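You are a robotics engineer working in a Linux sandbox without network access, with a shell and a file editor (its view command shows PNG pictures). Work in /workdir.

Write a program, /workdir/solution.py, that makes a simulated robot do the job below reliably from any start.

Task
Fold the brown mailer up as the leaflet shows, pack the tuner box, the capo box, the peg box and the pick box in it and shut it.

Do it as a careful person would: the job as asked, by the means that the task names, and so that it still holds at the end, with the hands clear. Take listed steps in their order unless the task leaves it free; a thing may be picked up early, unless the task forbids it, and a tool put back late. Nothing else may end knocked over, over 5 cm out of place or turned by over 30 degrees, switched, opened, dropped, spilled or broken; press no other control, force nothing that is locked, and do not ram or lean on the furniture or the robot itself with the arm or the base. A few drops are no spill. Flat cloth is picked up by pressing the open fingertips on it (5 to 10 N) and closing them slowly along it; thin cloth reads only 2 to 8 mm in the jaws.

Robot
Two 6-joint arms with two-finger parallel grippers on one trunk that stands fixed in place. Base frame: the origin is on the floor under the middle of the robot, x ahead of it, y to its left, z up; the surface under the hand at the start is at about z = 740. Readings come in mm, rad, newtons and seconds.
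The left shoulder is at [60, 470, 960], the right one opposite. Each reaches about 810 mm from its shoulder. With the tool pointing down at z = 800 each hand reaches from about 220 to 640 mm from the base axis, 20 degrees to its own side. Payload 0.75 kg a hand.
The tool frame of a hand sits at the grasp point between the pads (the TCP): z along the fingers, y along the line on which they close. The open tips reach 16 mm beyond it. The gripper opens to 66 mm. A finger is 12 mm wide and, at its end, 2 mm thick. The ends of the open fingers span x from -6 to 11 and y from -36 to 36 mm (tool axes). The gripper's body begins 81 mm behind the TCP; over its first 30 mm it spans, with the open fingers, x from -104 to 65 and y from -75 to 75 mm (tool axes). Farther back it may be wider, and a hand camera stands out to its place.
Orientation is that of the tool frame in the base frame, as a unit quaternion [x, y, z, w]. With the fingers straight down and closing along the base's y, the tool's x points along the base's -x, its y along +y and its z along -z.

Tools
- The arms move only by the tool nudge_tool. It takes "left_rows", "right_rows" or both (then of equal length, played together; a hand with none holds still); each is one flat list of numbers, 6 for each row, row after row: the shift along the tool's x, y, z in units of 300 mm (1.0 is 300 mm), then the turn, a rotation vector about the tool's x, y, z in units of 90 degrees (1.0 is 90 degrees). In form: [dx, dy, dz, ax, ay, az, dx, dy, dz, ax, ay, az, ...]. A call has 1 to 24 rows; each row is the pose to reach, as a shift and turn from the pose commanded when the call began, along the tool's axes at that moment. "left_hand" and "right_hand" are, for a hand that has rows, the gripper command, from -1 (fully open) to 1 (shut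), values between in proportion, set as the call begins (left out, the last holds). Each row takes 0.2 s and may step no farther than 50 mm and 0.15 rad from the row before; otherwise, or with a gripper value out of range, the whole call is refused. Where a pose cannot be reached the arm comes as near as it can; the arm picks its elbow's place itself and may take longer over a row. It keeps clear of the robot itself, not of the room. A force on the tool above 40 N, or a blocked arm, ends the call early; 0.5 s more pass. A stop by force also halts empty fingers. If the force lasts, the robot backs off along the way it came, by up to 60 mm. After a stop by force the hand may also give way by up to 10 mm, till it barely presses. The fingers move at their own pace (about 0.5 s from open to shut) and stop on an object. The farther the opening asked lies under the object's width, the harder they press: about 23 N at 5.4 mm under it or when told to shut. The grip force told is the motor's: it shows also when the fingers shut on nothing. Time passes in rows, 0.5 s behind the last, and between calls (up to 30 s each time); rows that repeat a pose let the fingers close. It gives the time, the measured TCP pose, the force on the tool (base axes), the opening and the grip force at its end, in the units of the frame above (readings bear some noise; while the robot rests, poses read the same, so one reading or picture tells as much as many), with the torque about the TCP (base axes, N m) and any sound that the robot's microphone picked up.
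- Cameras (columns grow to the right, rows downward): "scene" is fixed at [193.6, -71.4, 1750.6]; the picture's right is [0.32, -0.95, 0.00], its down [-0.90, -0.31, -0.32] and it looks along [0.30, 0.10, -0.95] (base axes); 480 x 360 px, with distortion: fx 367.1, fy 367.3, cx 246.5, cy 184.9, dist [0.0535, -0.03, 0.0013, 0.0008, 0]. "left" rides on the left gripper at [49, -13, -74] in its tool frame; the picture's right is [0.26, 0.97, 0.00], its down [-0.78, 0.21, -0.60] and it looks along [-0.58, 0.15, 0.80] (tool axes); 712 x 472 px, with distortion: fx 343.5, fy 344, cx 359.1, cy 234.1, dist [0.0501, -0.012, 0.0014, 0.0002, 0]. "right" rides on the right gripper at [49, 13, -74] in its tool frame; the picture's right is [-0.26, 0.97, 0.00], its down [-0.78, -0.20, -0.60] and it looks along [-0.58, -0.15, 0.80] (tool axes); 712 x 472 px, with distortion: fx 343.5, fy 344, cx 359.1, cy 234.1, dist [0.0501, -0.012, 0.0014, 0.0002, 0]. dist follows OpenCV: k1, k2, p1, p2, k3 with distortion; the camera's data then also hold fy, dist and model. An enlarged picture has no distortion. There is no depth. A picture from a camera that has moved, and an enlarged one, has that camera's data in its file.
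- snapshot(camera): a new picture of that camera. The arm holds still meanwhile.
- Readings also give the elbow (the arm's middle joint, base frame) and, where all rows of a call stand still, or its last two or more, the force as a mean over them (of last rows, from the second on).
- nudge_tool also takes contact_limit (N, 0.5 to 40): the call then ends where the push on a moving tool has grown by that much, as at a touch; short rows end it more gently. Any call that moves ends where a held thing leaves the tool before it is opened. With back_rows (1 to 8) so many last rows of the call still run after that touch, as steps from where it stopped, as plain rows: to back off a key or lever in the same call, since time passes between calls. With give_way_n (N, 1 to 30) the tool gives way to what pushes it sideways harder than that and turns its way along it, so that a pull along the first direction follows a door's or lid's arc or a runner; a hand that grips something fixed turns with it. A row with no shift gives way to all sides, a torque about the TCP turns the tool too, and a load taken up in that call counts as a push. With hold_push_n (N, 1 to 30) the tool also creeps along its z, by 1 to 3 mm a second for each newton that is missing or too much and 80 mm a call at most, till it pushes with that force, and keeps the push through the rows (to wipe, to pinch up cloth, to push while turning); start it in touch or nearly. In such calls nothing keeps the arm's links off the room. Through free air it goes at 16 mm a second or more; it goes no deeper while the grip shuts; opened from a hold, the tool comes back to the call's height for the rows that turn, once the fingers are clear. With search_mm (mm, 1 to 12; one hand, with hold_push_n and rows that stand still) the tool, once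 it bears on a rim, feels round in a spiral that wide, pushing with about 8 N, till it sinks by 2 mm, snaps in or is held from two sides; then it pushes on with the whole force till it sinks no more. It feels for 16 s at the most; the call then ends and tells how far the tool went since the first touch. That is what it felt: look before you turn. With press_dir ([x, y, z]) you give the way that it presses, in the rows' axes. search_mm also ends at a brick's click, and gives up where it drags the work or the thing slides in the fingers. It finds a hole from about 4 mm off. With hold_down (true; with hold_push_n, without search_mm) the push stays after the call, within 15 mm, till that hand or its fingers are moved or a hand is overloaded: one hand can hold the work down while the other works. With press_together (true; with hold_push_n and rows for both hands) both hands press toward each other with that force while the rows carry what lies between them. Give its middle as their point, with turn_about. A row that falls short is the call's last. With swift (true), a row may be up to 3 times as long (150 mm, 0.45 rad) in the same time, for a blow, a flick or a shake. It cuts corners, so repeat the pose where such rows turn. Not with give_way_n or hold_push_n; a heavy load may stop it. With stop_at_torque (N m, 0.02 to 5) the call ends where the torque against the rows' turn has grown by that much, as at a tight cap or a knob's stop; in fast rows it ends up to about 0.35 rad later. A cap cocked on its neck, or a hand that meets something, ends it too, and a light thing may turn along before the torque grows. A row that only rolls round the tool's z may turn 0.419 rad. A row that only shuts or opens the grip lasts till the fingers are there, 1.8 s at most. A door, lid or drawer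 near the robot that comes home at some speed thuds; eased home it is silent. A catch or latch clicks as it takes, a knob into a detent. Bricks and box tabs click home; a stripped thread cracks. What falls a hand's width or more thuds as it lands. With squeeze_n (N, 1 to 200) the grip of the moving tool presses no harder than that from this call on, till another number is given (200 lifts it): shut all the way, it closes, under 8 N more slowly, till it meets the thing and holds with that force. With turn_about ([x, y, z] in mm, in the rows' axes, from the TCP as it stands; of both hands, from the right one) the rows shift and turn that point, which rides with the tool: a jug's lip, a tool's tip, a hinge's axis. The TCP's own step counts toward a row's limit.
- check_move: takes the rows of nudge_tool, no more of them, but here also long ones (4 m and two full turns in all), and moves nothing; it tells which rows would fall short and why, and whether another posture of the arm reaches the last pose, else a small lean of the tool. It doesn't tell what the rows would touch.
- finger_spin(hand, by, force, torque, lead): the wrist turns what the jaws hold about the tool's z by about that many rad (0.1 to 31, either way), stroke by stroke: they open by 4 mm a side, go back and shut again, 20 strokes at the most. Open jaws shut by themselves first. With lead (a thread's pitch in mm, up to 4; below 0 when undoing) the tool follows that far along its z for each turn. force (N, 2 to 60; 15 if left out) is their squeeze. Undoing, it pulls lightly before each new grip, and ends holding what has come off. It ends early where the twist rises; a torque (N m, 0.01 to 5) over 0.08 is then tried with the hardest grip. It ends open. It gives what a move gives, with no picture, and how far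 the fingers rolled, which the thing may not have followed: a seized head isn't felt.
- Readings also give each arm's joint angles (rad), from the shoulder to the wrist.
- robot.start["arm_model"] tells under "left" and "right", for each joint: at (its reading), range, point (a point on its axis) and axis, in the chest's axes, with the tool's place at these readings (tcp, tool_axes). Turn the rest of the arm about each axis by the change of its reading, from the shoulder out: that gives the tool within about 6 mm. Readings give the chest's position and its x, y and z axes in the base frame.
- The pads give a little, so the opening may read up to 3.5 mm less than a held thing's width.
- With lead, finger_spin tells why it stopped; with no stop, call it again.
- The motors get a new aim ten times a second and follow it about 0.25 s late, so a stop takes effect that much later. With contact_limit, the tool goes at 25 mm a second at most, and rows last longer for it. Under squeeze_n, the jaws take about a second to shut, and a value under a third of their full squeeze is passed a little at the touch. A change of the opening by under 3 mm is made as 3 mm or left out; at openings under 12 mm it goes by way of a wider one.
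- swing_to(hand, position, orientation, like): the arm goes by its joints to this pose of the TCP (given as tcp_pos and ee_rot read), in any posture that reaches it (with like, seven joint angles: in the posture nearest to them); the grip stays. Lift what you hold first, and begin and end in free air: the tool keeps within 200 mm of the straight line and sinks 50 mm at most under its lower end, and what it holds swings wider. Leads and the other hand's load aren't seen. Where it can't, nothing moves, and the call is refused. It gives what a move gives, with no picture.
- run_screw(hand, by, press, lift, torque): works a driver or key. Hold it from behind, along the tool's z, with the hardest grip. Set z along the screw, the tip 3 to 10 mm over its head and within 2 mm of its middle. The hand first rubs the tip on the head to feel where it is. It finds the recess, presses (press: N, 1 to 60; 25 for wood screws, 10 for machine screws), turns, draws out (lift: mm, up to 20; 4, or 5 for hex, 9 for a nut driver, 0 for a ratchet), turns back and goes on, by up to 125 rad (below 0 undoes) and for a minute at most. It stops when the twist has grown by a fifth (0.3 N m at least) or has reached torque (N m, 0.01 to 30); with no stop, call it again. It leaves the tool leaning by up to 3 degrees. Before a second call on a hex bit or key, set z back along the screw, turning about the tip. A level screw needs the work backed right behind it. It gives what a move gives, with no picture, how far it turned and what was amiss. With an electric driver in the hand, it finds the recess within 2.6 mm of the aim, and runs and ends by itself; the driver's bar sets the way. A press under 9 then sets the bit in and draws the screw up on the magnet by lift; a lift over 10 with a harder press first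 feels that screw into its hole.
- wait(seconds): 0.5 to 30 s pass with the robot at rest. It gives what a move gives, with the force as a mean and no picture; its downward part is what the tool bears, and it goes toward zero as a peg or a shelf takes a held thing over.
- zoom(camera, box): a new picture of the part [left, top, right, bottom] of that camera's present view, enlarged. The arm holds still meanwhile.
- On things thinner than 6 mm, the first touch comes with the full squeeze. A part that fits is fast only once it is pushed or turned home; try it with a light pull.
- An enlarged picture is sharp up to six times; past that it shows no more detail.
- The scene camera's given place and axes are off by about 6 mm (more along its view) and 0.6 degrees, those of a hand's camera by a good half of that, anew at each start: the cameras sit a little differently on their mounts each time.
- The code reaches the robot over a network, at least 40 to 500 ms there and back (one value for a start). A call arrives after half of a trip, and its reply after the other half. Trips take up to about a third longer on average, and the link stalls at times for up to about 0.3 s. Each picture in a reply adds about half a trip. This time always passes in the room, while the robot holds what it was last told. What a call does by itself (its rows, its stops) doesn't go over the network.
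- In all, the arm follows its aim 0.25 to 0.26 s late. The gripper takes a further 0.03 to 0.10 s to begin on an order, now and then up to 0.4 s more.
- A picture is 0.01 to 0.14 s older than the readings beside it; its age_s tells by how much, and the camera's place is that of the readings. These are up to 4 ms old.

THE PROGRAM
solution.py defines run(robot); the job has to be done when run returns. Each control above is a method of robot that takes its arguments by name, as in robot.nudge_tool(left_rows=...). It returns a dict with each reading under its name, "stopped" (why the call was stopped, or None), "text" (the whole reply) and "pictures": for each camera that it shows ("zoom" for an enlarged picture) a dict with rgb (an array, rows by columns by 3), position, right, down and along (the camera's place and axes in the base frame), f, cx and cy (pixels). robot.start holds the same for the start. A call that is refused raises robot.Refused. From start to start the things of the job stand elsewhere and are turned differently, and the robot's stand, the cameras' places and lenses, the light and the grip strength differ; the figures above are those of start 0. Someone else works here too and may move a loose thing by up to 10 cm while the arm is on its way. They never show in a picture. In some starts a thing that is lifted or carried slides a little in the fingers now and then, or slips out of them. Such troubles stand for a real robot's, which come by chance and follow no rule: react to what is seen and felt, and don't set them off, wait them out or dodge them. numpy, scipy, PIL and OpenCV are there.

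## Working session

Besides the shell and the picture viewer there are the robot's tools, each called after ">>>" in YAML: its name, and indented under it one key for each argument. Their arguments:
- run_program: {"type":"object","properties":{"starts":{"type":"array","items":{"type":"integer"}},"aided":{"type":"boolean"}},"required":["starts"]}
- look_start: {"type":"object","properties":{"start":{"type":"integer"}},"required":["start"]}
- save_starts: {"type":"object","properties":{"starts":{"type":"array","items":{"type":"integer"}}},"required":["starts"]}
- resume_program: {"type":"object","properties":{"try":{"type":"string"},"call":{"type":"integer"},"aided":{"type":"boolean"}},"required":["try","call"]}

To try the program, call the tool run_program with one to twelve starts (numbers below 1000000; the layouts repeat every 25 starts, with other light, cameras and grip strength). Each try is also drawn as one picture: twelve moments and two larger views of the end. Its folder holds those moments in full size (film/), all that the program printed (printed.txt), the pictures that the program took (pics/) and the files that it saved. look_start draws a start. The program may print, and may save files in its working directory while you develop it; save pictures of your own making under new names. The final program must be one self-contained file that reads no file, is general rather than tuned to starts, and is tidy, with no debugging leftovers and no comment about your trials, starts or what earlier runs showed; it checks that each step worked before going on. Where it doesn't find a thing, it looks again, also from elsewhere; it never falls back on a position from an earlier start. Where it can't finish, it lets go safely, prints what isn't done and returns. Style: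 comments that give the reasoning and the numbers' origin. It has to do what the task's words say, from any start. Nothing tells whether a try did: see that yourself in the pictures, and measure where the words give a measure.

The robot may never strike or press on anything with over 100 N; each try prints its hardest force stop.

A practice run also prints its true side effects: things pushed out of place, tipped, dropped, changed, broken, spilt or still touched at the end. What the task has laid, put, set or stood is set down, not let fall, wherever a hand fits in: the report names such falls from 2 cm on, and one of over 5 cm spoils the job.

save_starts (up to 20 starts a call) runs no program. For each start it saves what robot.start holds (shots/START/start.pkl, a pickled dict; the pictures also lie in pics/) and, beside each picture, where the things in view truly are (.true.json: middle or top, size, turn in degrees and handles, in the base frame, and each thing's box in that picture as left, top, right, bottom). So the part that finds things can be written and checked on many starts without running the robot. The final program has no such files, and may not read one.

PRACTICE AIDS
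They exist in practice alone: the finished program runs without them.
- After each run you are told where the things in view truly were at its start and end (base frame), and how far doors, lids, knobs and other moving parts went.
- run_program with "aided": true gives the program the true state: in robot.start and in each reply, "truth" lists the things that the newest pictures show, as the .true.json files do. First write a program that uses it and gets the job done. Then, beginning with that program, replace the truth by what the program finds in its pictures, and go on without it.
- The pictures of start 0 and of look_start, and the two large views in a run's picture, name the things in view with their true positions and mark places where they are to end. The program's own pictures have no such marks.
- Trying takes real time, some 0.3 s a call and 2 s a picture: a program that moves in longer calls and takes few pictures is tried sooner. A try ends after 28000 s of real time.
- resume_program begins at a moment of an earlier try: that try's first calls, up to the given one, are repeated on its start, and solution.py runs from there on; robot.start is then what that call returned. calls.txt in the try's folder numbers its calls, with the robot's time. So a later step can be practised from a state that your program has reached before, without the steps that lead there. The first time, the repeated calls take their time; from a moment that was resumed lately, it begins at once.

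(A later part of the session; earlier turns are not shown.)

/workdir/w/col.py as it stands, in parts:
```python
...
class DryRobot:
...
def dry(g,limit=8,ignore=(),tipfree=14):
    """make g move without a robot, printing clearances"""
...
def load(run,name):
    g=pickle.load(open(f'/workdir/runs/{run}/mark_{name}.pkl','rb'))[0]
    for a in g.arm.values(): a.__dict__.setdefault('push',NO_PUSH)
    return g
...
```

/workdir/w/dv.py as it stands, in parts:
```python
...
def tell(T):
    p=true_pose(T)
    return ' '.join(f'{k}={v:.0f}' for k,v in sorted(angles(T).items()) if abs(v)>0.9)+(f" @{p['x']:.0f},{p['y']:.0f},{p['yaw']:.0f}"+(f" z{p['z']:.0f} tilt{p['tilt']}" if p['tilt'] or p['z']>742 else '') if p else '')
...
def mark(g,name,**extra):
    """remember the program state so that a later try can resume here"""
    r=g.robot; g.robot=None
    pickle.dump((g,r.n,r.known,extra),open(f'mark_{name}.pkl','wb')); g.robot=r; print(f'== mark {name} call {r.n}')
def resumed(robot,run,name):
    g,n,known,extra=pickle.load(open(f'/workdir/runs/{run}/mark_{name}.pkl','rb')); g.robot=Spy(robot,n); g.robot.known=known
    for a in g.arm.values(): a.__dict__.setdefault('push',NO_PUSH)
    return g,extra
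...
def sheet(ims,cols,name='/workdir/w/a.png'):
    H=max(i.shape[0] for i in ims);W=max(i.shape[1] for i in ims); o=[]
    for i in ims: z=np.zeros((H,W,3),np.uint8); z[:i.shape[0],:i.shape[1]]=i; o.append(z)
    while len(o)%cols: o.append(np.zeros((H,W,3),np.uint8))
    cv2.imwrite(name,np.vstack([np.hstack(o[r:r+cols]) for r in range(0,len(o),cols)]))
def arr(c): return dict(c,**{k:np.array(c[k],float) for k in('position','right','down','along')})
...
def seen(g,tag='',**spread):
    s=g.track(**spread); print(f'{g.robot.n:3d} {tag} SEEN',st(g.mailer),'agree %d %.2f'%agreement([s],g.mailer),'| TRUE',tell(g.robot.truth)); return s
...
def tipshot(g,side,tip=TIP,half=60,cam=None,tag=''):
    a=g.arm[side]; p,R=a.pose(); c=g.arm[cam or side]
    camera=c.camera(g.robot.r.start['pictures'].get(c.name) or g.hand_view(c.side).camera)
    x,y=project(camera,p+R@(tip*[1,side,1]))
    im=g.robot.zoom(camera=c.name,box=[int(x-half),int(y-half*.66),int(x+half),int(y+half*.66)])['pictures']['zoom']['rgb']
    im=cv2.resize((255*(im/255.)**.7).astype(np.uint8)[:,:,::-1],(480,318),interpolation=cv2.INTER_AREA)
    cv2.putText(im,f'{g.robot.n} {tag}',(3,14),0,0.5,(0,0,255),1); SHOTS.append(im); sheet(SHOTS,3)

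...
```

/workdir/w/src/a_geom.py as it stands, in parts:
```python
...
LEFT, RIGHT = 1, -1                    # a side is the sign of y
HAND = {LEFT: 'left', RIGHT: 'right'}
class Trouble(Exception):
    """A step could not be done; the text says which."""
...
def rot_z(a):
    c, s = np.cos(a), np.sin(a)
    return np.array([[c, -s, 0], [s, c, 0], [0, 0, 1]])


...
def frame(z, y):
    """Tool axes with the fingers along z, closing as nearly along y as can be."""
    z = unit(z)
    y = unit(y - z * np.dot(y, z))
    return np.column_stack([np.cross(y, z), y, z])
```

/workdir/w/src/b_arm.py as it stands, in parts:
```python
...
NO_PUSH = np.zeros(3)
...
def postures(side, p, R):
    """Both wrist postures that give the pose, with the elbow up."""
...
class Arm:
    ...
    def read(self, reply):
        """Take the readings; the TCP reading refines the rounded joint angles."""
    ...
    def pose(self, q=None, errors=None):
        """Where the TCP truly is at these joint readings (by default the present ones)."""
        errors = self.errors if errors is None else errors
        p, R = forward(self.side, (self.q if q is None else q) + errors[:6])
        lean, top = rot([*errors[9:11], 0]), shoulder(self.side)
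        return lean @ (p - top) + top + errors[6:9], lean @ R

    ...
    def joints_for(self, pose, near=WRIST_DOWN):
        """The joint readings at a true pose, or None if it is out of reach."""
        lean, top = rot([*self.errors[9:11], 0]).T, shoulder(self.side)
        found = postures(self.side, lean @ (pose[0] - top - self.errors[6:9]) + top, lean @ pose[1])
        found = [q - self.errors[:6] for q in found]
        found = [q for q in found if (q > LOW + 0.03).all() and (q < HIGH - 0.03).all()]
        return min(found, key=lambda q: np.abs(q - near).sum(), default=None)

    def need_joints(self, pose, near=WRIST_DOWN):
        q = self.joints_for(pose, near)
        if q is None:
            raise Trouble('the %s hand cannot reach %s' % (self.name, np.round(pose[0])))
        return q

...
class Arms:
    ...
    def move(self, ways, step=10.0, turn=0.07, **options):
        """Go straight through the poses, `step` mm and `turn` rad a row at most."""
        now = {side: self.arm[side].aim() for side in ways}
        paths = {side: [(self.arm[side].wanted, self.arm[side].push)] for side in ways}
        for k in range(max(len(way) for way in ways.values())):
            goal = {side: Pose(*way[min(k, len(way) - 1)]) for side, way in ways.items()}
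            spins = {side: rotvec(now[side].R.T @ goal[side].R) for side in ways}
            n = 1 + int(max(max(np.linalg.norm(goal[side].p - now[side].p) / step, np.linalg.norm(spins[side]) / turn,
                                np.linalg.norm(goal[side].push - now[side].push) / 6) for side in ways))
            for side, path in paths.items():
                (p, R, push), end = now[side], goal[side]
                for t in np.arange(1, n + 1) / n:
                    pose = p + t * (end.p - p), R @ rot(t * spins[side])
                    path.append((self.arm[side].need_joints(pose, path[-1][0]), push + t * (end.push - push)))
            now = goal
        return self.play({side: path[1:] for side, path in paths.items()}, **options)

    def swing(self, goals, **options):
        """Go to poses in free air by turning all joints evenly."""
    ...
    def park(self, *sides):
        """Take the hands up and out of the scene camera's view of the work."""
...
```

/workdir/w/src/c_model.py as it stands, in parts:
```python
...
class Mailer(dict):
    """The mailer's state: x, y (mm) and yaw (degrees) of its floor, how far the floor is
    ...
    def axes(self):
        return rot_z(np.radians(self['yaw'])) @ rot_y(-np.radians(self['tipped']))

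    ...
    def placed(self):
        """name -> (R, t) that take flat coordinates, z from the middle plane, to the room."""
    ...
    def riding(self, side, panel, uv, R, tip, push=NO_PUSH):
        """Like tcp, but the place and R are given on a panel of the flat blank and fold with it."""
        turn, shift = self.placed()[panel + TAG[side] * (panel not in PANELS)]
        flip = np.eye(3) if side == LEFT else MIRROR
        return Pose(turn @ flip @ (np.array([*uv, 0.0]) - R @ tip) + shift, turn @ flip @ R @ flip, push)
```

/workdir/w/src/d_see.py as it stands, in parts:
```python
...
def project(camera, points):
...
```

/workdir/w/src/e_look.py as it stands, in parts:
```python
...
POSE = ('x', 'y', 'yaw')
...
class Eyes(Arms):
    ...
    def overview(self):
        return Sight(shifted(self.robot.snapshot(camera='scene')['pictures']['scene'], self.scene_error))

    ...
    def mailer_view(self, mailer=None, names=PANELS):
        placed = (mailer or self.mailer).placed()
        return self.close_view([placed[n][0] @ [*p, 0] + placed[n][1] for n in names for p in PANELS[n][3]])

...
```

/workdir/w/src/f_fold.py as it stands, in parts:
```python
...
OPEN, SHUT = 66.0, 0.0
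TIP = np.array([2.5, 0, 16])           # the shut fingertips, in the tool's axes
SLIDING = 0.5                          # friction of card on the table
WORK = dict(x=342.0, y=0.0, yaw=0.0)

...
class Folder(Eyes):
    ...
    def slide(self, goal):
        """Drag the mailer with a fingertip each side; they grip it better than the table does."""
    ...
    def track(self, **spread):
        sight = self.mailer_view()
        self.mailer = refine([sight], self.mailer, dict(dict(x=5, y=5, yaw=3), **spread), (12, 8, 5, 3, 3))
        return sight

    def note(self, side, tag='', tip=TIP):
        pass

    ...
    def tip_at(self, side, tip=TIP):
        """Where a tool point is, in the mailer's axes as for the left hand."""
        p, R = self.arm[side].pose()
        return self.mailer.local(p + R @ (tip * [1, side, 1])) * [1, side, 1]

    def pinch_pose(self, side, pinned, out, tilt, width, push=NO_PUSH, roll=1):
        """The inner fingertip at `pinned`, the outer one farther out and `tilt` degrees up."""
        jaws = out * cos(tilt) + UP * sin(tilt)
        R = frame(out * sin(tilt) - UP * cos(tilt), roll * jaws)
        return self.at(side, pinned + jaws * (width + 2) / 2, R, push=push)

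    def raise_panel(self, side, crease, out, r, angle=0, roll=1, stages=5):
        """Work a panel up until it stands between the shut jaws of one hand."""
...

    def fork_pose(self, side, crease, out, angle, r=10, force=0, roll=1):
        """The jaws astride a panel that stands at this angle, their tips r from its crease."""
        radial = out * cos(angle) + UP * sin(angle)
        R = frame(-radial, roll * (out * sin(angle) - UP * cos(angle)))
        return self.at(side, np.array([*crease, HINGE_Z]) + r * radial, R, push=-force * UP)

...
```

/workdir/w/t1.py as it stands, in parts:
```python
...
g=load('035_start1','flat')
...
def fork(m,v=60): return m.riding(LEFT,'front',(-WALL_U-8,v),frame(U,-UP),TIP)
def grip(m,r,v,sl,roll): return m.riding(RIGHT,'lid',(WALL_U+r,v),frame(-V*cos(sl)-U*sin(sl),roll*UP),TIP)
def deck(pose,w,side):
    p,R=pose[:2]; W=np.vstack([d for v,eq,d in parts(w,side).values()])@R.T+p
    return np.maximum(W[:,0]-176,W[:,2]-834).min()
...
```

```bash
cd /workdir/w; sed -i '/^res=\[\]/,$d' t1.py; cp t1.py tb.py; cat >> t1.py <<'E'
np.set_printoptions(precision=2)
for x,y,yaw in ((385,60,0),(395,40,0),(395,0,0),(395,40,-8),(395,70,-5),(400,30,-15)):
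    m=Mailer(x=x,y=y,yaw=yaw); g.mailer=m; pin=np.array([-WALL_U+5,60,CARD])
    L=[(g.pinch_pose(LEFT,pin,-U,-2.5,66),66),(g.pinch_pose(LEFT,pin,-U,54,56),56),(fork(m.but(front=138)),3),(fork(m.but(tipped=25,front=72)),3)]
    Rr=[(grip(m.but(**s),82,72,25,-1),w) for s,w in ((dict(tipped=25),60),(dict(back=60),3),(dict(back=105),3),(dict(back=141),3))]
    print(x,y,yaw,np.round([deck(p,w,LEFT) for p,w in L]+[deck(p,w,RIGHT) for p,w in Rr]))
    for p,w in L: print('   L',g.arm[LEFT].joints_for(p))
    for p,w in Rr: print('   R',g.arm[RIGHT].joints_for(p), '' if g.arm[RIGHT].joints_for(p) is not None else postures(RIGHT,*p[:2]))
E
python t1.py | head -40
```

```text
385 60 0 [ 42. 124. 157.   8. 295. 249. 149.  56.]
   L [ 0.98  0.58  1.82 -0.06  0.72  2.6 ]
   L [0.68 1.1  0.99 0.55 1.83 2.17]
   L [0.67 1.12 0.97 0.49 1.75 2.16]
   L [ 1.25  0.62  2.02 -1.33  0.73 -2.32]
   R None [array([ 0.46,  1.38,  0.51,  1.42,  1.46, -0.71]), array([ 0.46,  1.38,  0.51, -1.72, -1.46,  2.43])]
   R [ 0.51  1.04  1.13  1.4   1.14 -1.51] 
   R [ 0.67  0.71  1.77 -1.19 -0.77  0.39] 
   R [ 0.82  0.77  2.   -0.47 -0.97 -0.77] 
395 40 0 [ 52. 134. 167.  14. 305. 259. 159.  66.]
   L [ 0.99  0.63  1.72 -0.05  0.77  2.6 ]
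   L [0.69 1.19 0.8  0.58 1.91 2.24]
   L None
   L [ 1.24  0.66  1.93 -1.28  0.74 -2.4 ]
   R None [array([ 0.42,  1.39,  0.5 ,  1.41,  1.49, -0.71]), array([ 0.42,  1.39,  0.5 , -1.73, -1.49,  2.43])]
   R [ 0.47  1.03  1.13  1.38  1.17 -1.51] 
   R [ 0.61  0.71  1.78 -1.23 -0.8   0.39] 
   R [ 0.76  0.77  2.03 -0.53 -1.   -0.76] 
395 0 0 [ 52. 134. 167.  14. 305. 259. 159.  66.]
   L [ 1.04  0.71  1.55 -0.05  0.86  2.64]
   L None
   L None
   L [ 1.27  0.73  1.76 -1.16  0.79 -2.52]
   R None [array([ 0.36,  1.27,  0.74,  1.39,  1.53, -0.84]), array([ 0.36,  1.27,  0.74, -1.75, -1.53,  2.3 ])]
   R [ 0.4   0.98  1.25  1.37  1.21 -1.59] 
   R [ 0.53  0.66  1.88 -1.26 -0.86  0.34] 
   R [ 0.67  0.74  2.14 -0.61 -1.08 -0.78] 
395 40 -8 [ 59. 142. 175.  16. 280. 235. 136.  45.]
   L [ 0.96  0.62  1.74 -0.05  0.75  2.42]
   L None
   L None
   L [ 1.19  0.62  2.03  1.65 -0.63  0.8 ]
   R [ 0.41  1.14  1.04  1.51  1.35 -0.98] 
   R [ 0.47  0.91  1.4   1.53  1.04 -1.66] 
   R [ 0.67  0.65  1.91 -0.95 -0.74  0.22] 
   R [ 0.87  0.75  2.09 -0.25 -1.01 -0.86] 
395 70 -5 [ 56. 139. 172.  15. 289. 244. 145.  51.]
   L [ 0.93  0.57  1.84 -0.05  0.7   2.45]
   L [0.66 1.15 0.89 0.49 1.92 2.11]
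   L [0.66 1.17 0.86 0.43 1.84 2.1 ]
```

```bash
cd /workdir/w; cat > t2.py <<'E'
from dv import *
ims=[]
for n in range(25):
    S=pickle.load(open(f'/workdir/shots/{n}/start.pkl','rb')); c=arr(S['pictures']['scene'])
    k=2.6; xs=np.arange(860,170,-k); ys=np.arange(480,-480,-k)
    G=np.stack([*np.meshgrid(xs,ys,indexing='ij'),np.full((len(xs),len(ys)),TABLE)],-1)
    px=project(c,G).astype(np.float32); im=cv2.remap(c['rgb'][:,:,::-1],px[...,0],px[...,1],cv2.INTER_CUBIC)
    m=Mailer(x=360,y=30,yaw=0)
    for nm,(R,t) in m.placed().items():
        o=np.array(PANELS[nm][3]); W=np.c_[o,0*o[:,0]]@R.T+t
        cv2.polylines(im,[np.int32(np.c_[(480-W[:,1])/k,(860-W[:,0])/k])],True,(0,255,0),1)
    cv2.putText(im,str(n),(3,14),0,.5,(0,0,255),2); ims.append(im)
sheet(ims,5)
E
python t2.py
```

```text
(no output)
```

View /workdir/w/a.png

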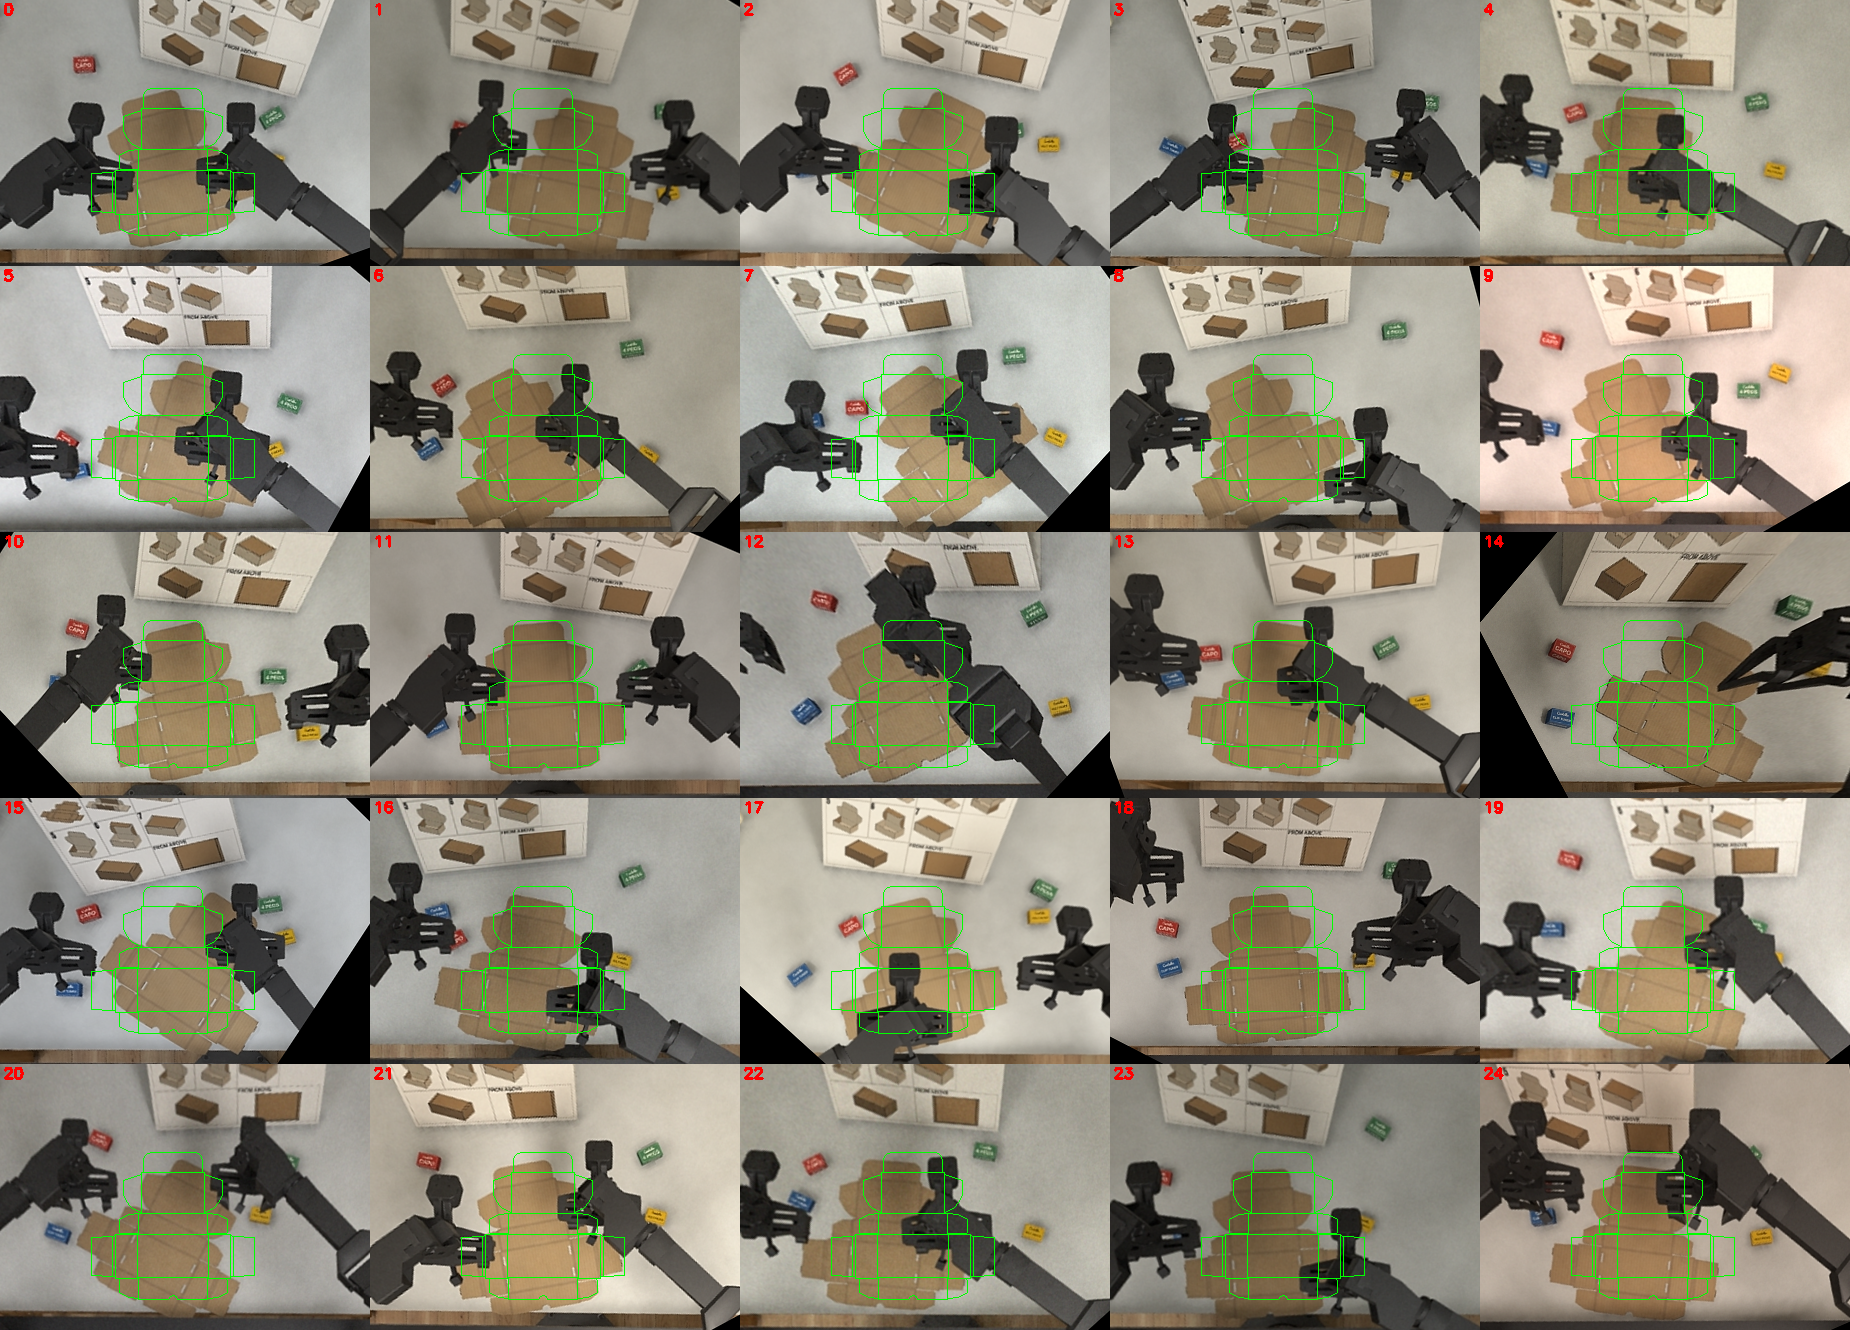

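```bash
cd /workdir/w; python - <<'E'
s=open('src/f_fold.py').read()
s=s[:s.index('    def fork_pose')]
s=s.replace("WORK = dict(x=342.0, y=0.0, yaw=0.0)","FOR_FRONT = dict(x=350.0, y=45.0, yaw=-10.0)\nFOR_BACK = dict(x=394.0, y=50.0, yaw=-10.0)")
s=s.replace("(0, 65, ","(0, 122, ")
s+='''    def fork_pose(self, side, crease, out, angle, r=10, push=NO_PUSH, roll=1, mailer=None):
        """The jaws astride a panel that stands at this angle, their tips r from its crease."""
        radial = out * cos(angle) + UP * sin(angle)
        R = frame(-radial, roll * (out * sin(angle) - UP * cos(angle)))
        return (mailer or self.mailer).tcp(side, np.array([*crease, HINGE_Z]) + r * radial, R, TIP, np.array(push, float))

    def lid_grip(self, mailer, push=NO_PUSH, short=0):
        """The right hand astride the side edge of the lid, near its crease."""
        R = frame(-V * cos(26) - U * sin(26), UP)
        return mailer.riding(RIGHT, 'lid', (WALL_U + 88, 72), R, TIP + [0, 0, short], rot_z(np.radians(mailer['yaw'])) @ push)

    def fold_front(self):
        if not self.raise_panel(LEFT, (-WALL_U, 60), -U, 56.5):
            raise Trouble('front')
        at = self.tip_at(LEFT)
        self.move({LEFT: [self.fork_pose(LEFT, at[:2], -U, a, at[2] + 1.5, -8 * UP) for a in (95, 105, 115, 125, 132, 138)]})
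        self.note(LEFT, 'fork')
        self.robot.wait(seconds=25)
        self.move({LEFT: [self.fork_pose(LEFT, at[:2], -U, a, at[2] + 1.5, -3 * UP) for a in (125, 110, 95, 80)]})
        self.mailer['front'] = 78

    def fold_back(self):
        self.track(x=10, y=10, yaw=5, front=10)
        at, start = self.tip_at(LEFT), self.mailer

        def fork(mailer, angle, push):
            return self.fork_pose(LEFT, at[:2], -U, angle, at[2] - HINGE_Z, push, mailer=mailer)

        way = []
        for t in np.linspace(0, 1, 6):
            self.mailer = start.but(tipped=25 * t, **{k: start[k] + min(1, 1.25 * t) * (FOR_BACK[k] - start[k]) for k in POSE})
            way.append(fork(self.mailer, 78 - 6 * t, -1.5 * UP))
        self.move({LEFT: way}, step=6)
        self.note(LEFT, 'tipped')
        self.swing({RIGHT: self.lid_grip(self.mailer, short=90)}, jaws={RIGHT: 55})
        self.move({RIGHT: [self.lid_grip(self.mailer)]})
        self.note(RIGHT, 'astride')
        self.grip({RIGHT: SHUT}, squeeze_n=200)
        self.note(RIGHT, 'gripped')
        for tipped, back, angle, push in ((18, 15, 110, (-2, 1, 2)), (9, 35, 110, (-5, 2, 0)), (0, 58, 105, (-7, 3, -3)),
                                          (0, 75, 95, (-7, 4, -5)), (0, 90, 85, (-6, 4, -7)), (0, 104, 80, (-5, 3, -9))):
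            self.mailer = self.mailer.but(tipped=tipped, back=back)
            anchor = (-push[0] + SLIDING * min(push[2], 0), -push[1], -4)
            self.move({LEFT: [fork(self.mailer, angle, anchor)], RIGHT: [self.lid_grip(self.mailer, np.array(push))]}, step=6, turn=0.05)
            self.note(LEFT, 'toggle'); self.note(RIGHT, 'toggle')
        drag = np.array([-4, 0, -11])
        self.move({LEFT: [fork(self.mailer, 78, NO_PUSH)], RIGHT: [self.lid_grip(self.mailer, drag)]})
        self.grip({LEFT: 18})
        self.note(LEFT, 'let go'); self.note(RIGHT, 'let go')
        self.move({LEFT: [self.fork_pose(LEFT, at[:2], -U, 78, 75), self.fork_pose(LEFT, at[:2] + [0, 130], -U, 78, 100)]})
        for back in (115, 125, 135, 144):
            self.mailer['back'] = back
            self.move({RIGHT: [self.lid_grip(self.mailer, drag)]}, step=6, turn=0.05)
            self.note(RIGHT, 'drag')
        self.robot.wait(seconds=25)
        self.move({RIGHT: [self.lid_grip(self.mailer.but(back=a), drag * (a - 85) / 50) for a in (130, 115, 100, 85)]})
        self.note(RIGHT, 'back')
        self.mailer['back'] = 82
        self.grip({RIGHT: 30})
        self.move({RIGHT: [self.lid_grip(self.mailer, short=75)]})
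        self.note(RIGHT, 'off')
'''
open('src/f_fold.py','w').write(s)
E
cat > t1.py <<'E'
from col import *
g=dry(load('035_start1','flat'),ignore=('front',))
Folder.track=lambda g,**k:None
DryRobot.wait=lambda s,**k:None
g.slide(FOR_FRONT); g.park()
g.arm[LEFT].width=3
Folder.raise_panel=lambda g,*a,**k: g.swing({LEFT:g.fork_pose(LEFT,(-WALL_U,60),-U,90,2)}) or True
g.fold_front(); g.fold_back(); g.park()
E
python t1.py
```

```text
slide:31 n=12    
slide:32 n=9    
slide:42 n=11   q4=0.28 
slide:44 n=9   q4=0.28 
<module>:5 n=13    
<lambda>:7 n=14    
fold_front:129 n=15 Lbar/back:4@14 Lbar/backearL:5@14 Lf-/floor:5@14 Lf-/table:7@14   
fold_front:132 n=16 Lf-/floor:7@0   
fold_back:146 n=11 Lf-/frontearL:5@8 Lf+/frontearL:5@8 JUMP3.01  
fold_back:148 n=26 Lf-/frontearL:5@0   
fold_back:149 n=9 Lf-/frontearL:5@0 Rcam/wingR:6@8   
fold_back:151 n=3 Rf+/lid:-0@0 Rf-/lid:-0@0 Rf+/wingR:-0@0 Rf-/wingR:-0@0 Lf-/frontearL:5@0 Rcam/wingR:6@0   
fold_back:157 n=16 Rf-/wingR:-2@0 Rf+/wingR:-2@0 Rf-/lid:-1@0 Rf+/lid:-0@15 Lf+/frontearL:5@6 Lf-/frontearL:5@4 JUMP3.08  
fold_back:157 n=4 Rf-/wingR:-4@0 Rf-/lid:-3@0 Rf+/lid:-0@3 Rf+/wingR:-0@3 Rcam/wingR:6@3 Lf+/frontearL:6@0   
fold_back:157 n=5 Rf-/wingR:-13@0 Rf-/lid:-5@2 Rf+/lid:-0@4 Rf+/wingR:-0@4 Rcam/wingR:6@4 Lf+/frontearL:6@0   
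fold_back:157 n=6 Rf-/wingR:-14@2 Rf-/lid:-5@4 Rf+/lid:-0@5 Rf+/wingR:-0@5 Lf+/frontearL:6@5 Rcam/wingR:6@4   
fold_back:157 n=6 Rf-/wingR:-13@2 Rf-/lid:-5@4 Rf+/lid:-0@5 Rf+/wingR:-0@5 Lf+/frontearL:5@5 Rcam/wingR:6@4   
fold_back:157 n=5 Rf-/wingR:-10@0 Rf-/lid:-2@2 Rf+/lid:-0@4 Rf+/wingR:-0@4 Lf+/frontearL:5@4 Lf-/frontearL:6@4   
fold_back:160 n=1 Rf-/lid:-0@0 Rf+/lid:-0@0 Rf-/wingR:-0@0 Rf+/wingR:-0@0 Lf-/frontearL:5@0 Lf+/frontearL:5@0   
fold_back:161 n=3 Rf-/lid:-0@0 Rf+/lid:-0@0 Rf-/wingR:-0@0 Rf+/wingR:-0@0 Rcam/wingR:6@0   
fold_back:163 n=22 Rf-/lid:-0@0 Rf+/lid:-0@0 Rf-/wingR:-0@0 Rf+/wingR:-0@0 Rcam/wingR:6@0   
fold_back:166 n=4 Rf-/wingR:-14@0 Rf-/lid:-5@2 Rf+/lid:-0@3 Rf+/wingR:-0@3 Rcam/wingR:6@2   
fold_back:166 n=4 Rf-/wingR:-13@0 Rf-/lid:-5@2 Rf+/lid:-0@3 Rf+/wingR:-0@3 Rcam/wingR:6@2   
fold_back:166 n=4 Rf-/wingR:-13@0 Rf-/lid:-5@2 Rf+/lid:-0@3 Rf+/wingR:-0@3 Rcam/wingR:6@2   
fold_back:166 n=4 Rf-/wingR:-11@0 Rf-/lid:-4@2 Rf+/lid:-0@3 Rf+/wingR:-0@3 Rf-/frontearR:-0@3 Rbar/table:1@3 JUMP3.11  
fold_back:169 n=16 Rf-/wingR:-11@2 Rf-/lid:-4@0 Rf+/wingR:5@0 Rf+/lid:6@0 Rcam/wingR:6@0 Rdummy/innerR:6@0 JUMP3.05  
fold_back:172 n=3 Rcam/wingR:6@0   
fold_back:173 n=8    
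<module>:8 n=22    
```

```bash
cd /workdir/w; cat > t2.py <<'E'
from col import *
g=load('035_start1','flat'); np.set_printoptions(precision=2)
for a in g.arm.values(): a.errors=a.errors*0
for P in (FOR_BACK,dict(x=394,y=50,yaw=0),dict(x=394,y=90,yaw=-10)):
  print(P)
  for s in (dict(tipped=25),dict(back=60),dict(back=104),dict(back=125),dict(back=135),dict(back=144),dict(back=150)):
    p=g.lid_grip(Mailer(P,**s)); print(s,*postures(RIGHT,*p[:2])[:1])
E
python t2.py
```

```text
{'x': 394.0, 'y': 50.0, 'yaw': -10.0}
{'tipped': 25} [0.42 1.11 1.08 1.52 1.32 2.15]
{'back': 60} [0.49 0.89 1.44 1.55 1.   1.48]
{'back': 104} [0.71 0.63 1.92 2.25 0.68 0.23]
{'back': 125} [ 0.83  0.66  2.05  2.76  0.79 -0.49]
{'back': 135} [ 0.89  0.7   2.08  2.93  0.9  -0.76]
{'back': 144} [ 0.94  0.76  2.09  3.05  1.02 -0.97]
{'back': 150} [ 0.97  0.81  2.08  3.11  1.1  -1.08]
{'x': 394, 'y': 50, 'yaw': 0}
{'tipped': 25} [0.44 1.5  0.26 1.39 1.52 2.56]
{'back': 60} [0.48 1.04 1.1  1.35 1.17 1.67]
{'back': 104} [0.63 0.7  1.76 1.88 0.77 0.45]
{'back': 125} [ 0.72  0.69  1.95  2.36  0.81 -0.29]
{'back': 135} [ 0.77  0.73  2.    2.56  0.9  -0.61]
{'back': 144} [ 0.8   0.78  2.03  2.69  1.01 -0.85]
{'back': 150} [ 0.83  0.82  2.04  2.76  1.09 -0.99]
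{'x': 394, 'y': 90, 'yaw': -10}
{'tipped': 25} [0.49 1.18 0.93 1.53 1.27 2.23]
{'back': 60} [0.56 0.94 1.32 1.55 0.95 1.56]
{'back': 104} [0.78 0.69 1.8  2.27 0.61 0.27]
{'back': 125} [ 0.9   0.7   1.92  2.82  0.7  -0.49]
{'back': 135} [ 0.96  0.75  1.95  3.    0.81 -0.78]
{'back': 144} [ 1.    0.8   1.95  3.12  0.92 -0.99]
{'back': 150} [ 1.03  0.85  1.95 -3.1   1.   -1.11]
```

```bash
cd /workdir/w; python - <<'E'
s=open('src/f_fold.py').read()
s=s.replace("r=10, push=NO_PUSH, roll=1, mailer=None","r=10, push=NO_PUSH, roll=-1, mailer=None")
s=s.replace("self.raise_panel(LEFT, (-WALL_U, 60), -U, 56.5)","self.raise_panel(LEFT, (-WALL_U, 60), -U, 56.5, roll=-1)")
s=s.replace("self.mailer = self.mailer.but(tipped=tipped, back=back)","self.mailer = self.mailer.but(tipped=tipped, back=back, yaw=FOR_BACK['yaw'] * np.clip((90 - back) / 55, 0, 1))")
open('src/f_fold.py','w').write(s)
s=open('src/b_arm.py').read()
s=s.replace("""                    path.append((self.arm[side].need_joints(pose, path[-1][0]), push + t * (end.push - push)))
""","""                    q = self.arm[side].need_joints(pose, path[-1][0])
                    if np.abs(q - path[-1][0]).max() > 1:
                        raise Trouble('a joint of the %s arm is at its end' % HAND[side])
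                    path.append((q, push + t * (end.push - push)))
""")
open('src/b_arm.py','w').write(s)
E
python t1.py | grep -v 'wingR:-' ; cat > ../solution.py <<'E'
import sys
sys.path.insert(0,'/workdir/w')
from col import *
def run(robot):
    g,_=resumed(robot,'035_start1','flat')
    g.slide(FOR_FRONT); g.park(); seen(g,x=10,y=10,yaw=5)
    mark(g,'flat')
    g.fold_front(); mark(g,'front')
    g.fold_back(); g.park(); seen(g,x=15,y=15,yaw=6,back=10,lid=10,front=8); mark(g,'walls')
E
```

```text
slide:31 n=12    
slide:32 n=9    
slide:42 n=11   q4=0.28 
slide:44 n=9   q4=0.28 
<module>:5 n=13    
<lambda>:7 n=16    
fold_front:129 n=15 Lbar/back:4@14 Lf+/floor:5@14 Lbar/backearL:7@14 Lf+/table:7@14   
fold_front:132 n=16 Lf+/floor:7@0   
fold_back:146 n=11 Lf+/frontearL:5@8 Lf-/frontearL:5@8   
fold_back:148 n=26 Lf+/frontearL:5@0   
fold_back:149 n=9 Lf+/frontearL:5@0 Rcam/wingR:6@8   
fold_back:172 n=3 Rcam/wingR:6@0   
fold_back:173 n=8    
<module>:8 n=20    
```

>>> resume_program:
  try: "runs/035_start1"
  call: 64
  aided: true

```text
start 1: the program ran to its end; ended at 332 s after 53 calls; force stops 1, the hardest at 40 N; side effects: none; picture: runs/036_start1/film.png
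truly, at the start (base frame, mm): brown mailer middle [323.0, -29.0, 741.0], turned -101.0 degrees; tuner box middle [378.0, 284.0, 750.0], turned -118.0 degrees; brown mailer inside top [327.0, -30.0, 743.0], turned -101.0 degrees; capo box middle [513.0, 248.0, 749.0], turned -106.0 degrees; peg box middle [564.0, -276.0, 750.0], turned -86.0 degrees; pick box middle [352.0, -281.0, 749.0], turned -80.0 degrees; brown mailer left inner wall middle [360.0, 152.0, 741.0], turned to 0.0 degrees (shut 90.0, open 0.0); brown mailer left wall top middle [354.0, 122.0, 741.0], turned to 0.0 degrees (shut 90.0, open 0.0); brown mailer left outer wall middle [347.0, 90.0, 741.0], turned to -0.0 degrees (shut 90.0, open 0.0); brown mailer left back ear middle [427.0, 66.0, 741.0], turned to 0.0 degrees (shut 90.0, open 0.0); brown mailer left front ear middle [265.0, 99.0, 741.0], turned to -0.0 degrees (shut 90.0, open 0.0); brown mailer left lid wing middle [508.0, 38.0, 741.0], turned to 0.0 degrees (shut 90.0, open 0.0); brown mailer right outer wall middle [299.0, -149.0, 741.0], turned to -0.0 degrees (shut 90.0, open 0.0); brown mailer right wall top middle [292.0, -180.0, 741.0], turned to 0.0 degrees (shut 90.0, open 0.0); brown mailer right inner wall middle [286.0, -211.0, 741.0], turned to 0.0 degrees (shut 90.0, open 0.0); brown mailer right back ear middle [381.0, -158.0, 741.0], turned to 0.0 degrees (shut 90.0, open 0.0)
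truly, at the end (base frame, mm): brown mailer middle [397.0, 48.0, 742.0], turned -90.0 degrees; tuner box middle [386.0, 296.0, 750.0], turned -100.0 degrees; brown mailer inside top [401.0, 48.0, 743.0], turned -90.0 degrees; capo box middle [517.0, 249.0, 749.0], turned -100.0 degrees; peg box middle [564.0, -276.0, 750.0], turned -86.0 degrees; pick box middle [352.0, -281.0, 749.0], turned -80.0 degrees; brown mailer left inner wall middle [398.0, 233.0, 743.0], turned to -0.0 degrees (shut 90.0, open 0.0); brown mailer left front ear middle [329.0, 162.0, 765.0], turned to 0.1 degrees (shut 90.0, open 0.0); brown mailer left wall top middle [398.0, 201.0, 742.0], turned to 0.3 degrees (shut 90.0, open 0.0); brown mailer left outer wall middle [398.0, 170.0, 742.0], turned to 0.6 degrees (shut 90.0, open 0.0); brown mailer right inner wall middle [397.0, -138.0, 742.0], turned to -0.0 degrees (shut 90.0, open 0.0); brown mailer left back ear middle [480.0, 162.0, 742.0], turned to 0.7 degrees (shut 90.0, open 0.0); brown mailer right wall top middle [397.0, -106.0, 742.0], turned to 0.2 degrees (shut 90.0, open 0.0); brown mailer right front ear middle [329.0, -67.0, 765.0], turned to -0.7 degrees (shut 90.0, open 0.0); brown mailer front wall middle [329.0, 48.0, 766.0], turned to 61.8 degrees (shut 90.0, open 0.0); brown mailer right outer wall middle [397.0, -74.0, 742.0], turned to 0.0 degrees (shut 90.0, open 0.0)
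truly, parts that move: brown mailer left inner wall turns from 90 (shut) to 0 (open) degrees: 0 at the start, 0 to 0 on the way, -0 at the end; brown mailer left wall top turns from 90 (shut) to 0 (open) degrees: 0 at the start, 0 to 0.4 on the way, 0.3 at the end; brown mailer left outer wall turns from 90 (shut) to 0 (open) degrees: -0 at the start, -0 to 0.8 on the way, 0.6 at the end; brown mailer left back ear turns from 90 (shut) to 0 (open) degrees: 0 at the start, 0 to 0.7 on the way, 0.7 at the end; brown mailer left front ear turns from 90 (shut) to 0 (open) degrees: -0 at the start, -0 to 0.1 on the way, 0.1 at the end; brown mailer left lid wing turns from 90 (shut) to 0 (open) degrees: 0 at the start, 0 to 0 on the way, 0 at the end; brown mailer right outer wall turns from 90 (shut) to 0 (open) degrees: -0 at the start, -0 to 0.3 on the way, 0 at the end; brown mailer right wall top turns from 90 (shut) to 0 (open) degrees: 0 at the start, 0 to 0.4 on the way, 0.2 at the end
.5 -1.8] F [ 4.  3. -5.] w 0.0 sq 15.9 front=48 @394,46,-10
 97 toggle l tip [-51.6  63.6   4.7] lag [-3.1  0.5  0.3] F [-6.  3.  3.] w 2.0 sq 21.2 front=90 @400,48,-11
 97 toggle r tip [129.3 -64.3  29.3] lag [11.2 -7.7 -5. ] F [ 2.  2. -4.] w 0.0 sq 16.6 front=90 @400,48,-11
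 98 toggle l tip [-43.7  63.3   3.5] lag [-11.    0.7   1.5] F [ 2. -2.  1.] w 2.0 sq 20.9 front=98 @408,46,-11
 98 toggle r tip [ 94.  -58.5  50.3] lag [ 33.6 -13.5   1.7] F [ 1.  1. -4.] w 0.0 sq 16.0 front=98 @408,46,-11
 99 toggle l tip [-41.5  64.5   5.4] lag [-13.5  -0.5  -0.3] F [-3.  2.  1.] w 2.2 sq 20.8 front=102 @410,47,-8
 99 toggle r tip [ 54.2 -55.7  56.5] lag [ 47.9 -16.3  19.6] F [ 2.  2. -3.] w 0.0 sq 16.8 front=102 @410,47,-8
100 toggle l tip [-47.2  60.3   5.3] lag [-8.5  3.7 -0.1] F [-2.  2. -2.] w 2.2 sq 20.7 front=93 @406,45,-4
100 toggle r tip [ 27.6 -54.6  61.3] lag [ 50.7 -17.4  25.2] F [ 3.  3. -2.] w 0.0 sq 16.1 front=93 @406,45,-4
101 toggle l tip [-50.9  58.5   5.1] lag [-5.4  5.5  0.1] F [ 3. -5.  3.] w 2.0 sq 21.5 front=84 @404,44,0
101 toggle r tip [  8.2 -57.5  60.6] lag [ 47.3 -14.5  28.9] F [ 2.  1. -2.] w 0.0 sq 16.2 front=84 @404,44,0
102 toggle l tip [-57.6  58.8   5.1] lag [0.9 5.2 0.1] F [ 3. -4.  4.] w 2.0 sq 21.3 front=80 @398,45,0
102 toggle r tip [ -5.6 -64.7  54.5] lag [39.8 -7.3 32.3] F [ 3.  1. -2.] w 0.0 sq 16.6 front=80 @398,45,0
104 let go l tip [-57.3  62.8   5. ] lag [0.6 1.2 0.1] F [ 0. -2. -2.] w 18.0 sq 0.1 front=77 @398,48,0
104 let go r tip [  4.7 -76.3  49.3] lag [29.5  4.3 37.6] F [ 4.  2. -2.] w 0.0 sq 17.1 front=77 @398,48,0
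106 drag r tip [-12.9 -75.6  42.1] lag [31.2  3.6 39.2] F [ 1. -0. -3.] w 0.0 sq 16.1 front=77 @398,48,0
107 drag r tip [-25.3 -75.7  37.3] lag [30.3  3.7 36.2] F [ 0. -0. -2.] w 0.0 sq 16.2 front=77 @398,48,0
108 drag r tip [-35.4 -74.4  32. ] lag [28.7  2.4 31.8] F [ 0. -0.  3.] w 0.0 sq 16.2 front=66 frontearR=-2 @398,48,0
  !! call 109 STOP stopped in row 6 (right hand): the force on the tool passed its limit at 40 N (the readings are from after the stop); the commanded pose is now the measured one
109 drag r tip [-33.9 -75.9  37.8] lag [0. 0. 0.] F [-2. -0.  1.] w 0.0 sq 0.1 front=62 @397,48,0
111 back r tip [ 63.  -73.6  88.2] lag [0.2 1.6 1. ] F [-5. -3.  1.] w 0.0 sq 0.0  @397,48,0
113 off r tip [  71.7 -140.7  116.9] lag [0.6 1.3 4.3] F [ 2.  1. -3.] w 30.0 sq 0.2  @397,48,0
117  SEEN x=392.0 y=48.5 yaw=0.0 front=76 back=79 lid=12 agree 315 0.33 | TRUE front=62 @397,48,0
== mark walls call 117
```

```bash
cd /workdir; head -22 runs/036_start1/printed.txt | cut -c1-170; ls runs/036_start1/film; cat runs/036_start1/calls.txt | sed -n '88,100p' | cut -c1-100
```

```text
 70  SEEN x=353.2 y=36.0 yaw=-7.7 agree 335 0.95 | TRUE  @358,35,-8
== mark flat call 70
 72 down l tip [-85.4  60.2   2.2] lag [ 1.1 -0.2 -0.7] F [ 1. -4. 20.] w 65.3 sq 0.1  @358,35,-8
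 74 pinched l tip [-84.9  60.4   2. ] lag [ 0.7 -0.4 -0.5] F [-2.  2. 17.] w 58.7 sq 7.1  @356,35,-8
 76 up l tip [-71.4  60.   25.9] lag [-1.   0.   1.6] F [-14.   4.  25.] w 56.3 sq 8.1 front=55 @356,35,-8
 78 level l tip [-87.8  60.    2.1] lag [ 0.1 -0.  -0.5] F [ 1. -1. 19.] w 63.8 sq 0.0 front=25 @358,35,-8
 80 pinched l tip [-84.3  62.6   1.9] lag [-3.4 -2.6 -0.3] F [ 2.  0. 16.] w 48.7 sq 7.2 front=24 @355,36,-7
 82 up l tip [-68.1  61.8  23.2] lag [-1.4 -1.8  0.3] F [-2. -3. 26.] w 46.0 sq 8.5 front=80 @358,33,-8
 84 level l tip [-81.5  61.    2.2] lag [-1.  -1.  -0.4] F [ 1. -2. 18.] w 54.1 sq 0.1 front=39 @359,33,-8
 86 pinched l tip [-72.7  64.1   3.5] lag [-9.9 -4.1 -1.7] F [ 4. -0. 15.] w 3.0 sq 13.0 front=80 @343,38,-7
 87 shut l tip [-67.3  60.8   3.4] lag [10.3 -0.8 -0.5] F [-7.  4. 28.] w 2.2 sq 20.8 front=86 @347,34,-8
 88 fork l tip [-63.   60.8   4.6] lag [-0.7 -0.   0.2] F [-11.   7.  16.] w 2.2 sq 21.1 front=130 @349,33,-9
== mark front call 90
 92 tipped l tip [-59.2  59.9   6.5] lag [ 2.1  4.1 -1.5] F [-1. -0.  3.] w 2.0 sq 21.3 front=48 @394,46,-10
 95 astride r tip [143.2 -71.4   3.7] lag [ 0.3 -0.6 -2.2] F [ 0. -1.  0.] w 54.7 sq 0.1 front=48 @394,46,-10
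 96 gripped r tip [143.8 -71.5   3.3] lag [-0.3 -0.5 -1.8] F [ 4.  3. -5.] w 0.0 sq 15.9 front=48 @394,46,-10
 97 toggle l tip [-51.6  63.6   4.7] lag [-3.1  0.5  0.3] F [-6.  3.  3.] w 2.0 sq 21.2 front=90 @400,48,-11
 97 toggle r tip [129.3 -64.3  29.3] lag [11.2 -7.7 -5. ] F [ 2.  2. -4.] w 0.0 sq 16.6 front=90 @400,48,-11
 98 toggle l tip [-43.7  63.3   3.5] lag [-11.    0.7   1.5] F [ 2. -2.  1.] w 2.0 sq 20.9 front=98 @408,46,-11
 98 toggle r tip [ 94.  -58.5  50.3] lag [ 33.6 -13.5   1.7] F [ 1.  1. -4.] w 0.0 sq 16.0 front=98 @408,46,-11
 99 toggle l tip [-41.5  64.5   5.4] lag [-13.5  -0.5  -0.3] F [-3.  2.  1.] w 2.2 sq 20.8 front=102 @410,47,-8
 99 toggle r tip [ 54.2 -55.7  56.5] lag [ 47.9 -16.3  19.6] F [ 2.  2. -3.] w 0.0 sq 16.8 front=102 @410,47,-8
00_0s.png
01_21s.png
02_45s.png
03_58s.png
04_83s.png
05_102s.png
06_124s.png
07_149s.png
08_181s.png
09_205s.png
10_270s.png
11_332s.png
88 213.2 s nudge_tool
89 238.8 s wait
90 243.0 s nudge_tool
91 243.1 s zoom
92 247.2 s nudge_tool
93 250.7 s nudge_tool
94 254.1 s nudge_tool
95 256.9 s nudge_tool
96 258.9 s nudge_tool
97 263.1 s nudge_tool
98 265.0 s nudge_tool
99 267.3 s nudge_tool
100 269.7 s nudge_tool
```

View /workdir/runs/036_start1/film.png

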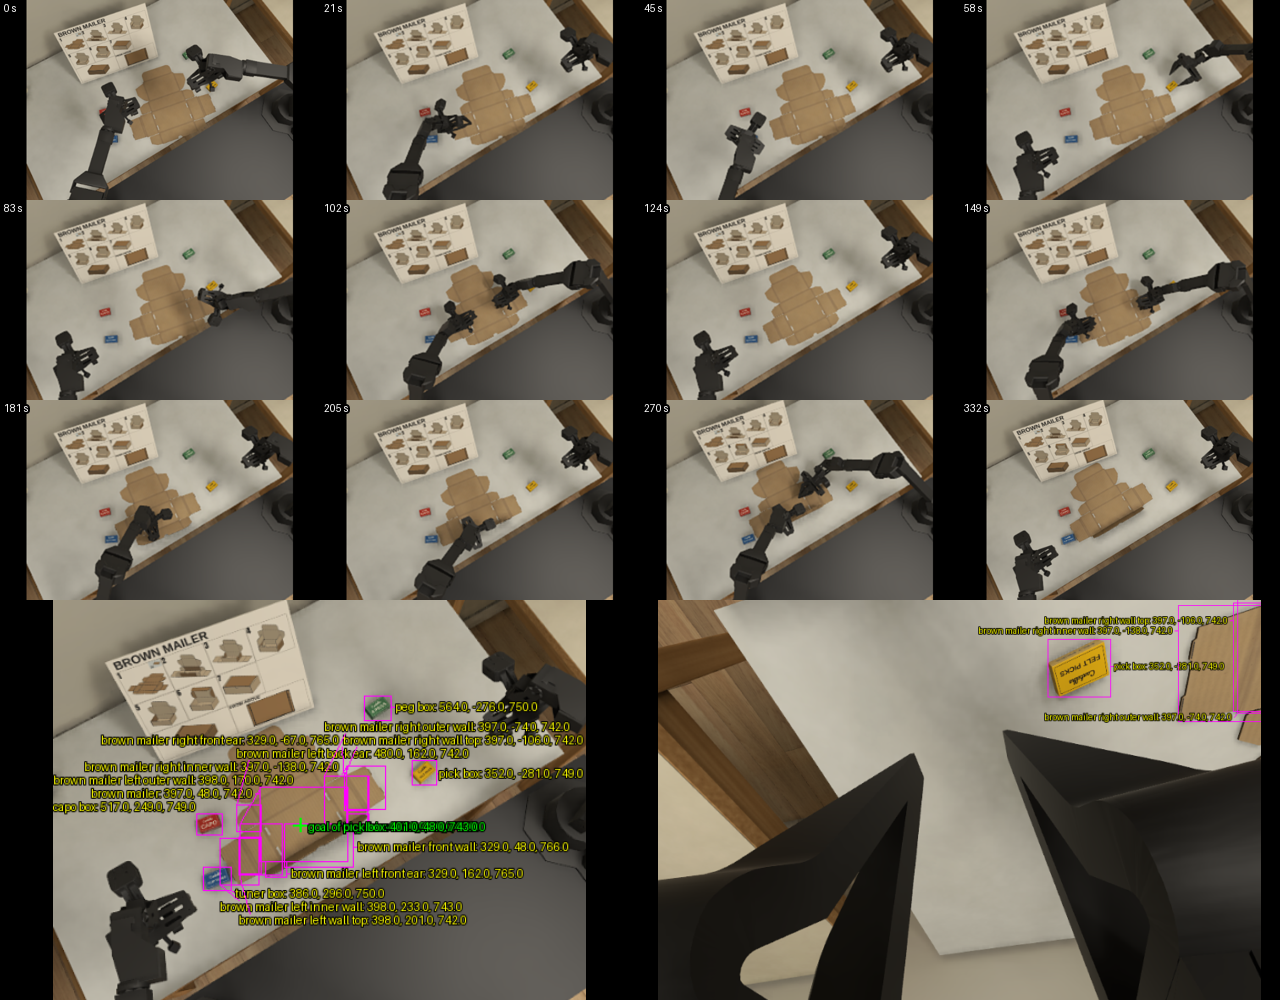

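```bash
cd /workdir; cat > solution.py <<'E'
import sys
sys.path.insert(0,'/workdir/w')
from col import *
def run(robot):
    g,_=resumed(robot,'036_start1','front')
    last={}
    take=g.take
    def t2(r): last.update(r); return take(r)
    g.take=t2
    at=g.tip_at(LEFT); a=g.arm[LEFT]
    def rep(tag):
        p,R=a.pose(); tip=p+R@TIP; T=np.array(last['left_ft_torque'])*1000+np.cross(p-tip,a.force); A=g.mailer.axes()
        print(tag,'T',np.round(A.T@T),'F',np.round(A.T@a.force,1),'hand %.1f'%np.degrees(np.arctan2(-R[2,2],(A.T@R[:,2])[0])),'w',a.width,a.squeeze,tell(g.robot.truth))
    for ang in (90,100,110,120,130,136,130,120,110,100,90,80,70,60,70,80):
        g.move({LEFT:[g.fork_pose(LEFT,at[:2],-U,ang,at[2]+1.5,-3*UP)]}); rep(ang)
    for dz in (10,30,60,100,150):
        g.move({LEFT:[g.fork_pose(LEFT,at[:2]+[dz*.2,0],-U,80,at[2]+1.5+dz)]}); rep(f'z{dz}'); 
    g.mailer_view(); g.overview(); print(tell(g.robot.truth))
E
```

```text
(no output)
```

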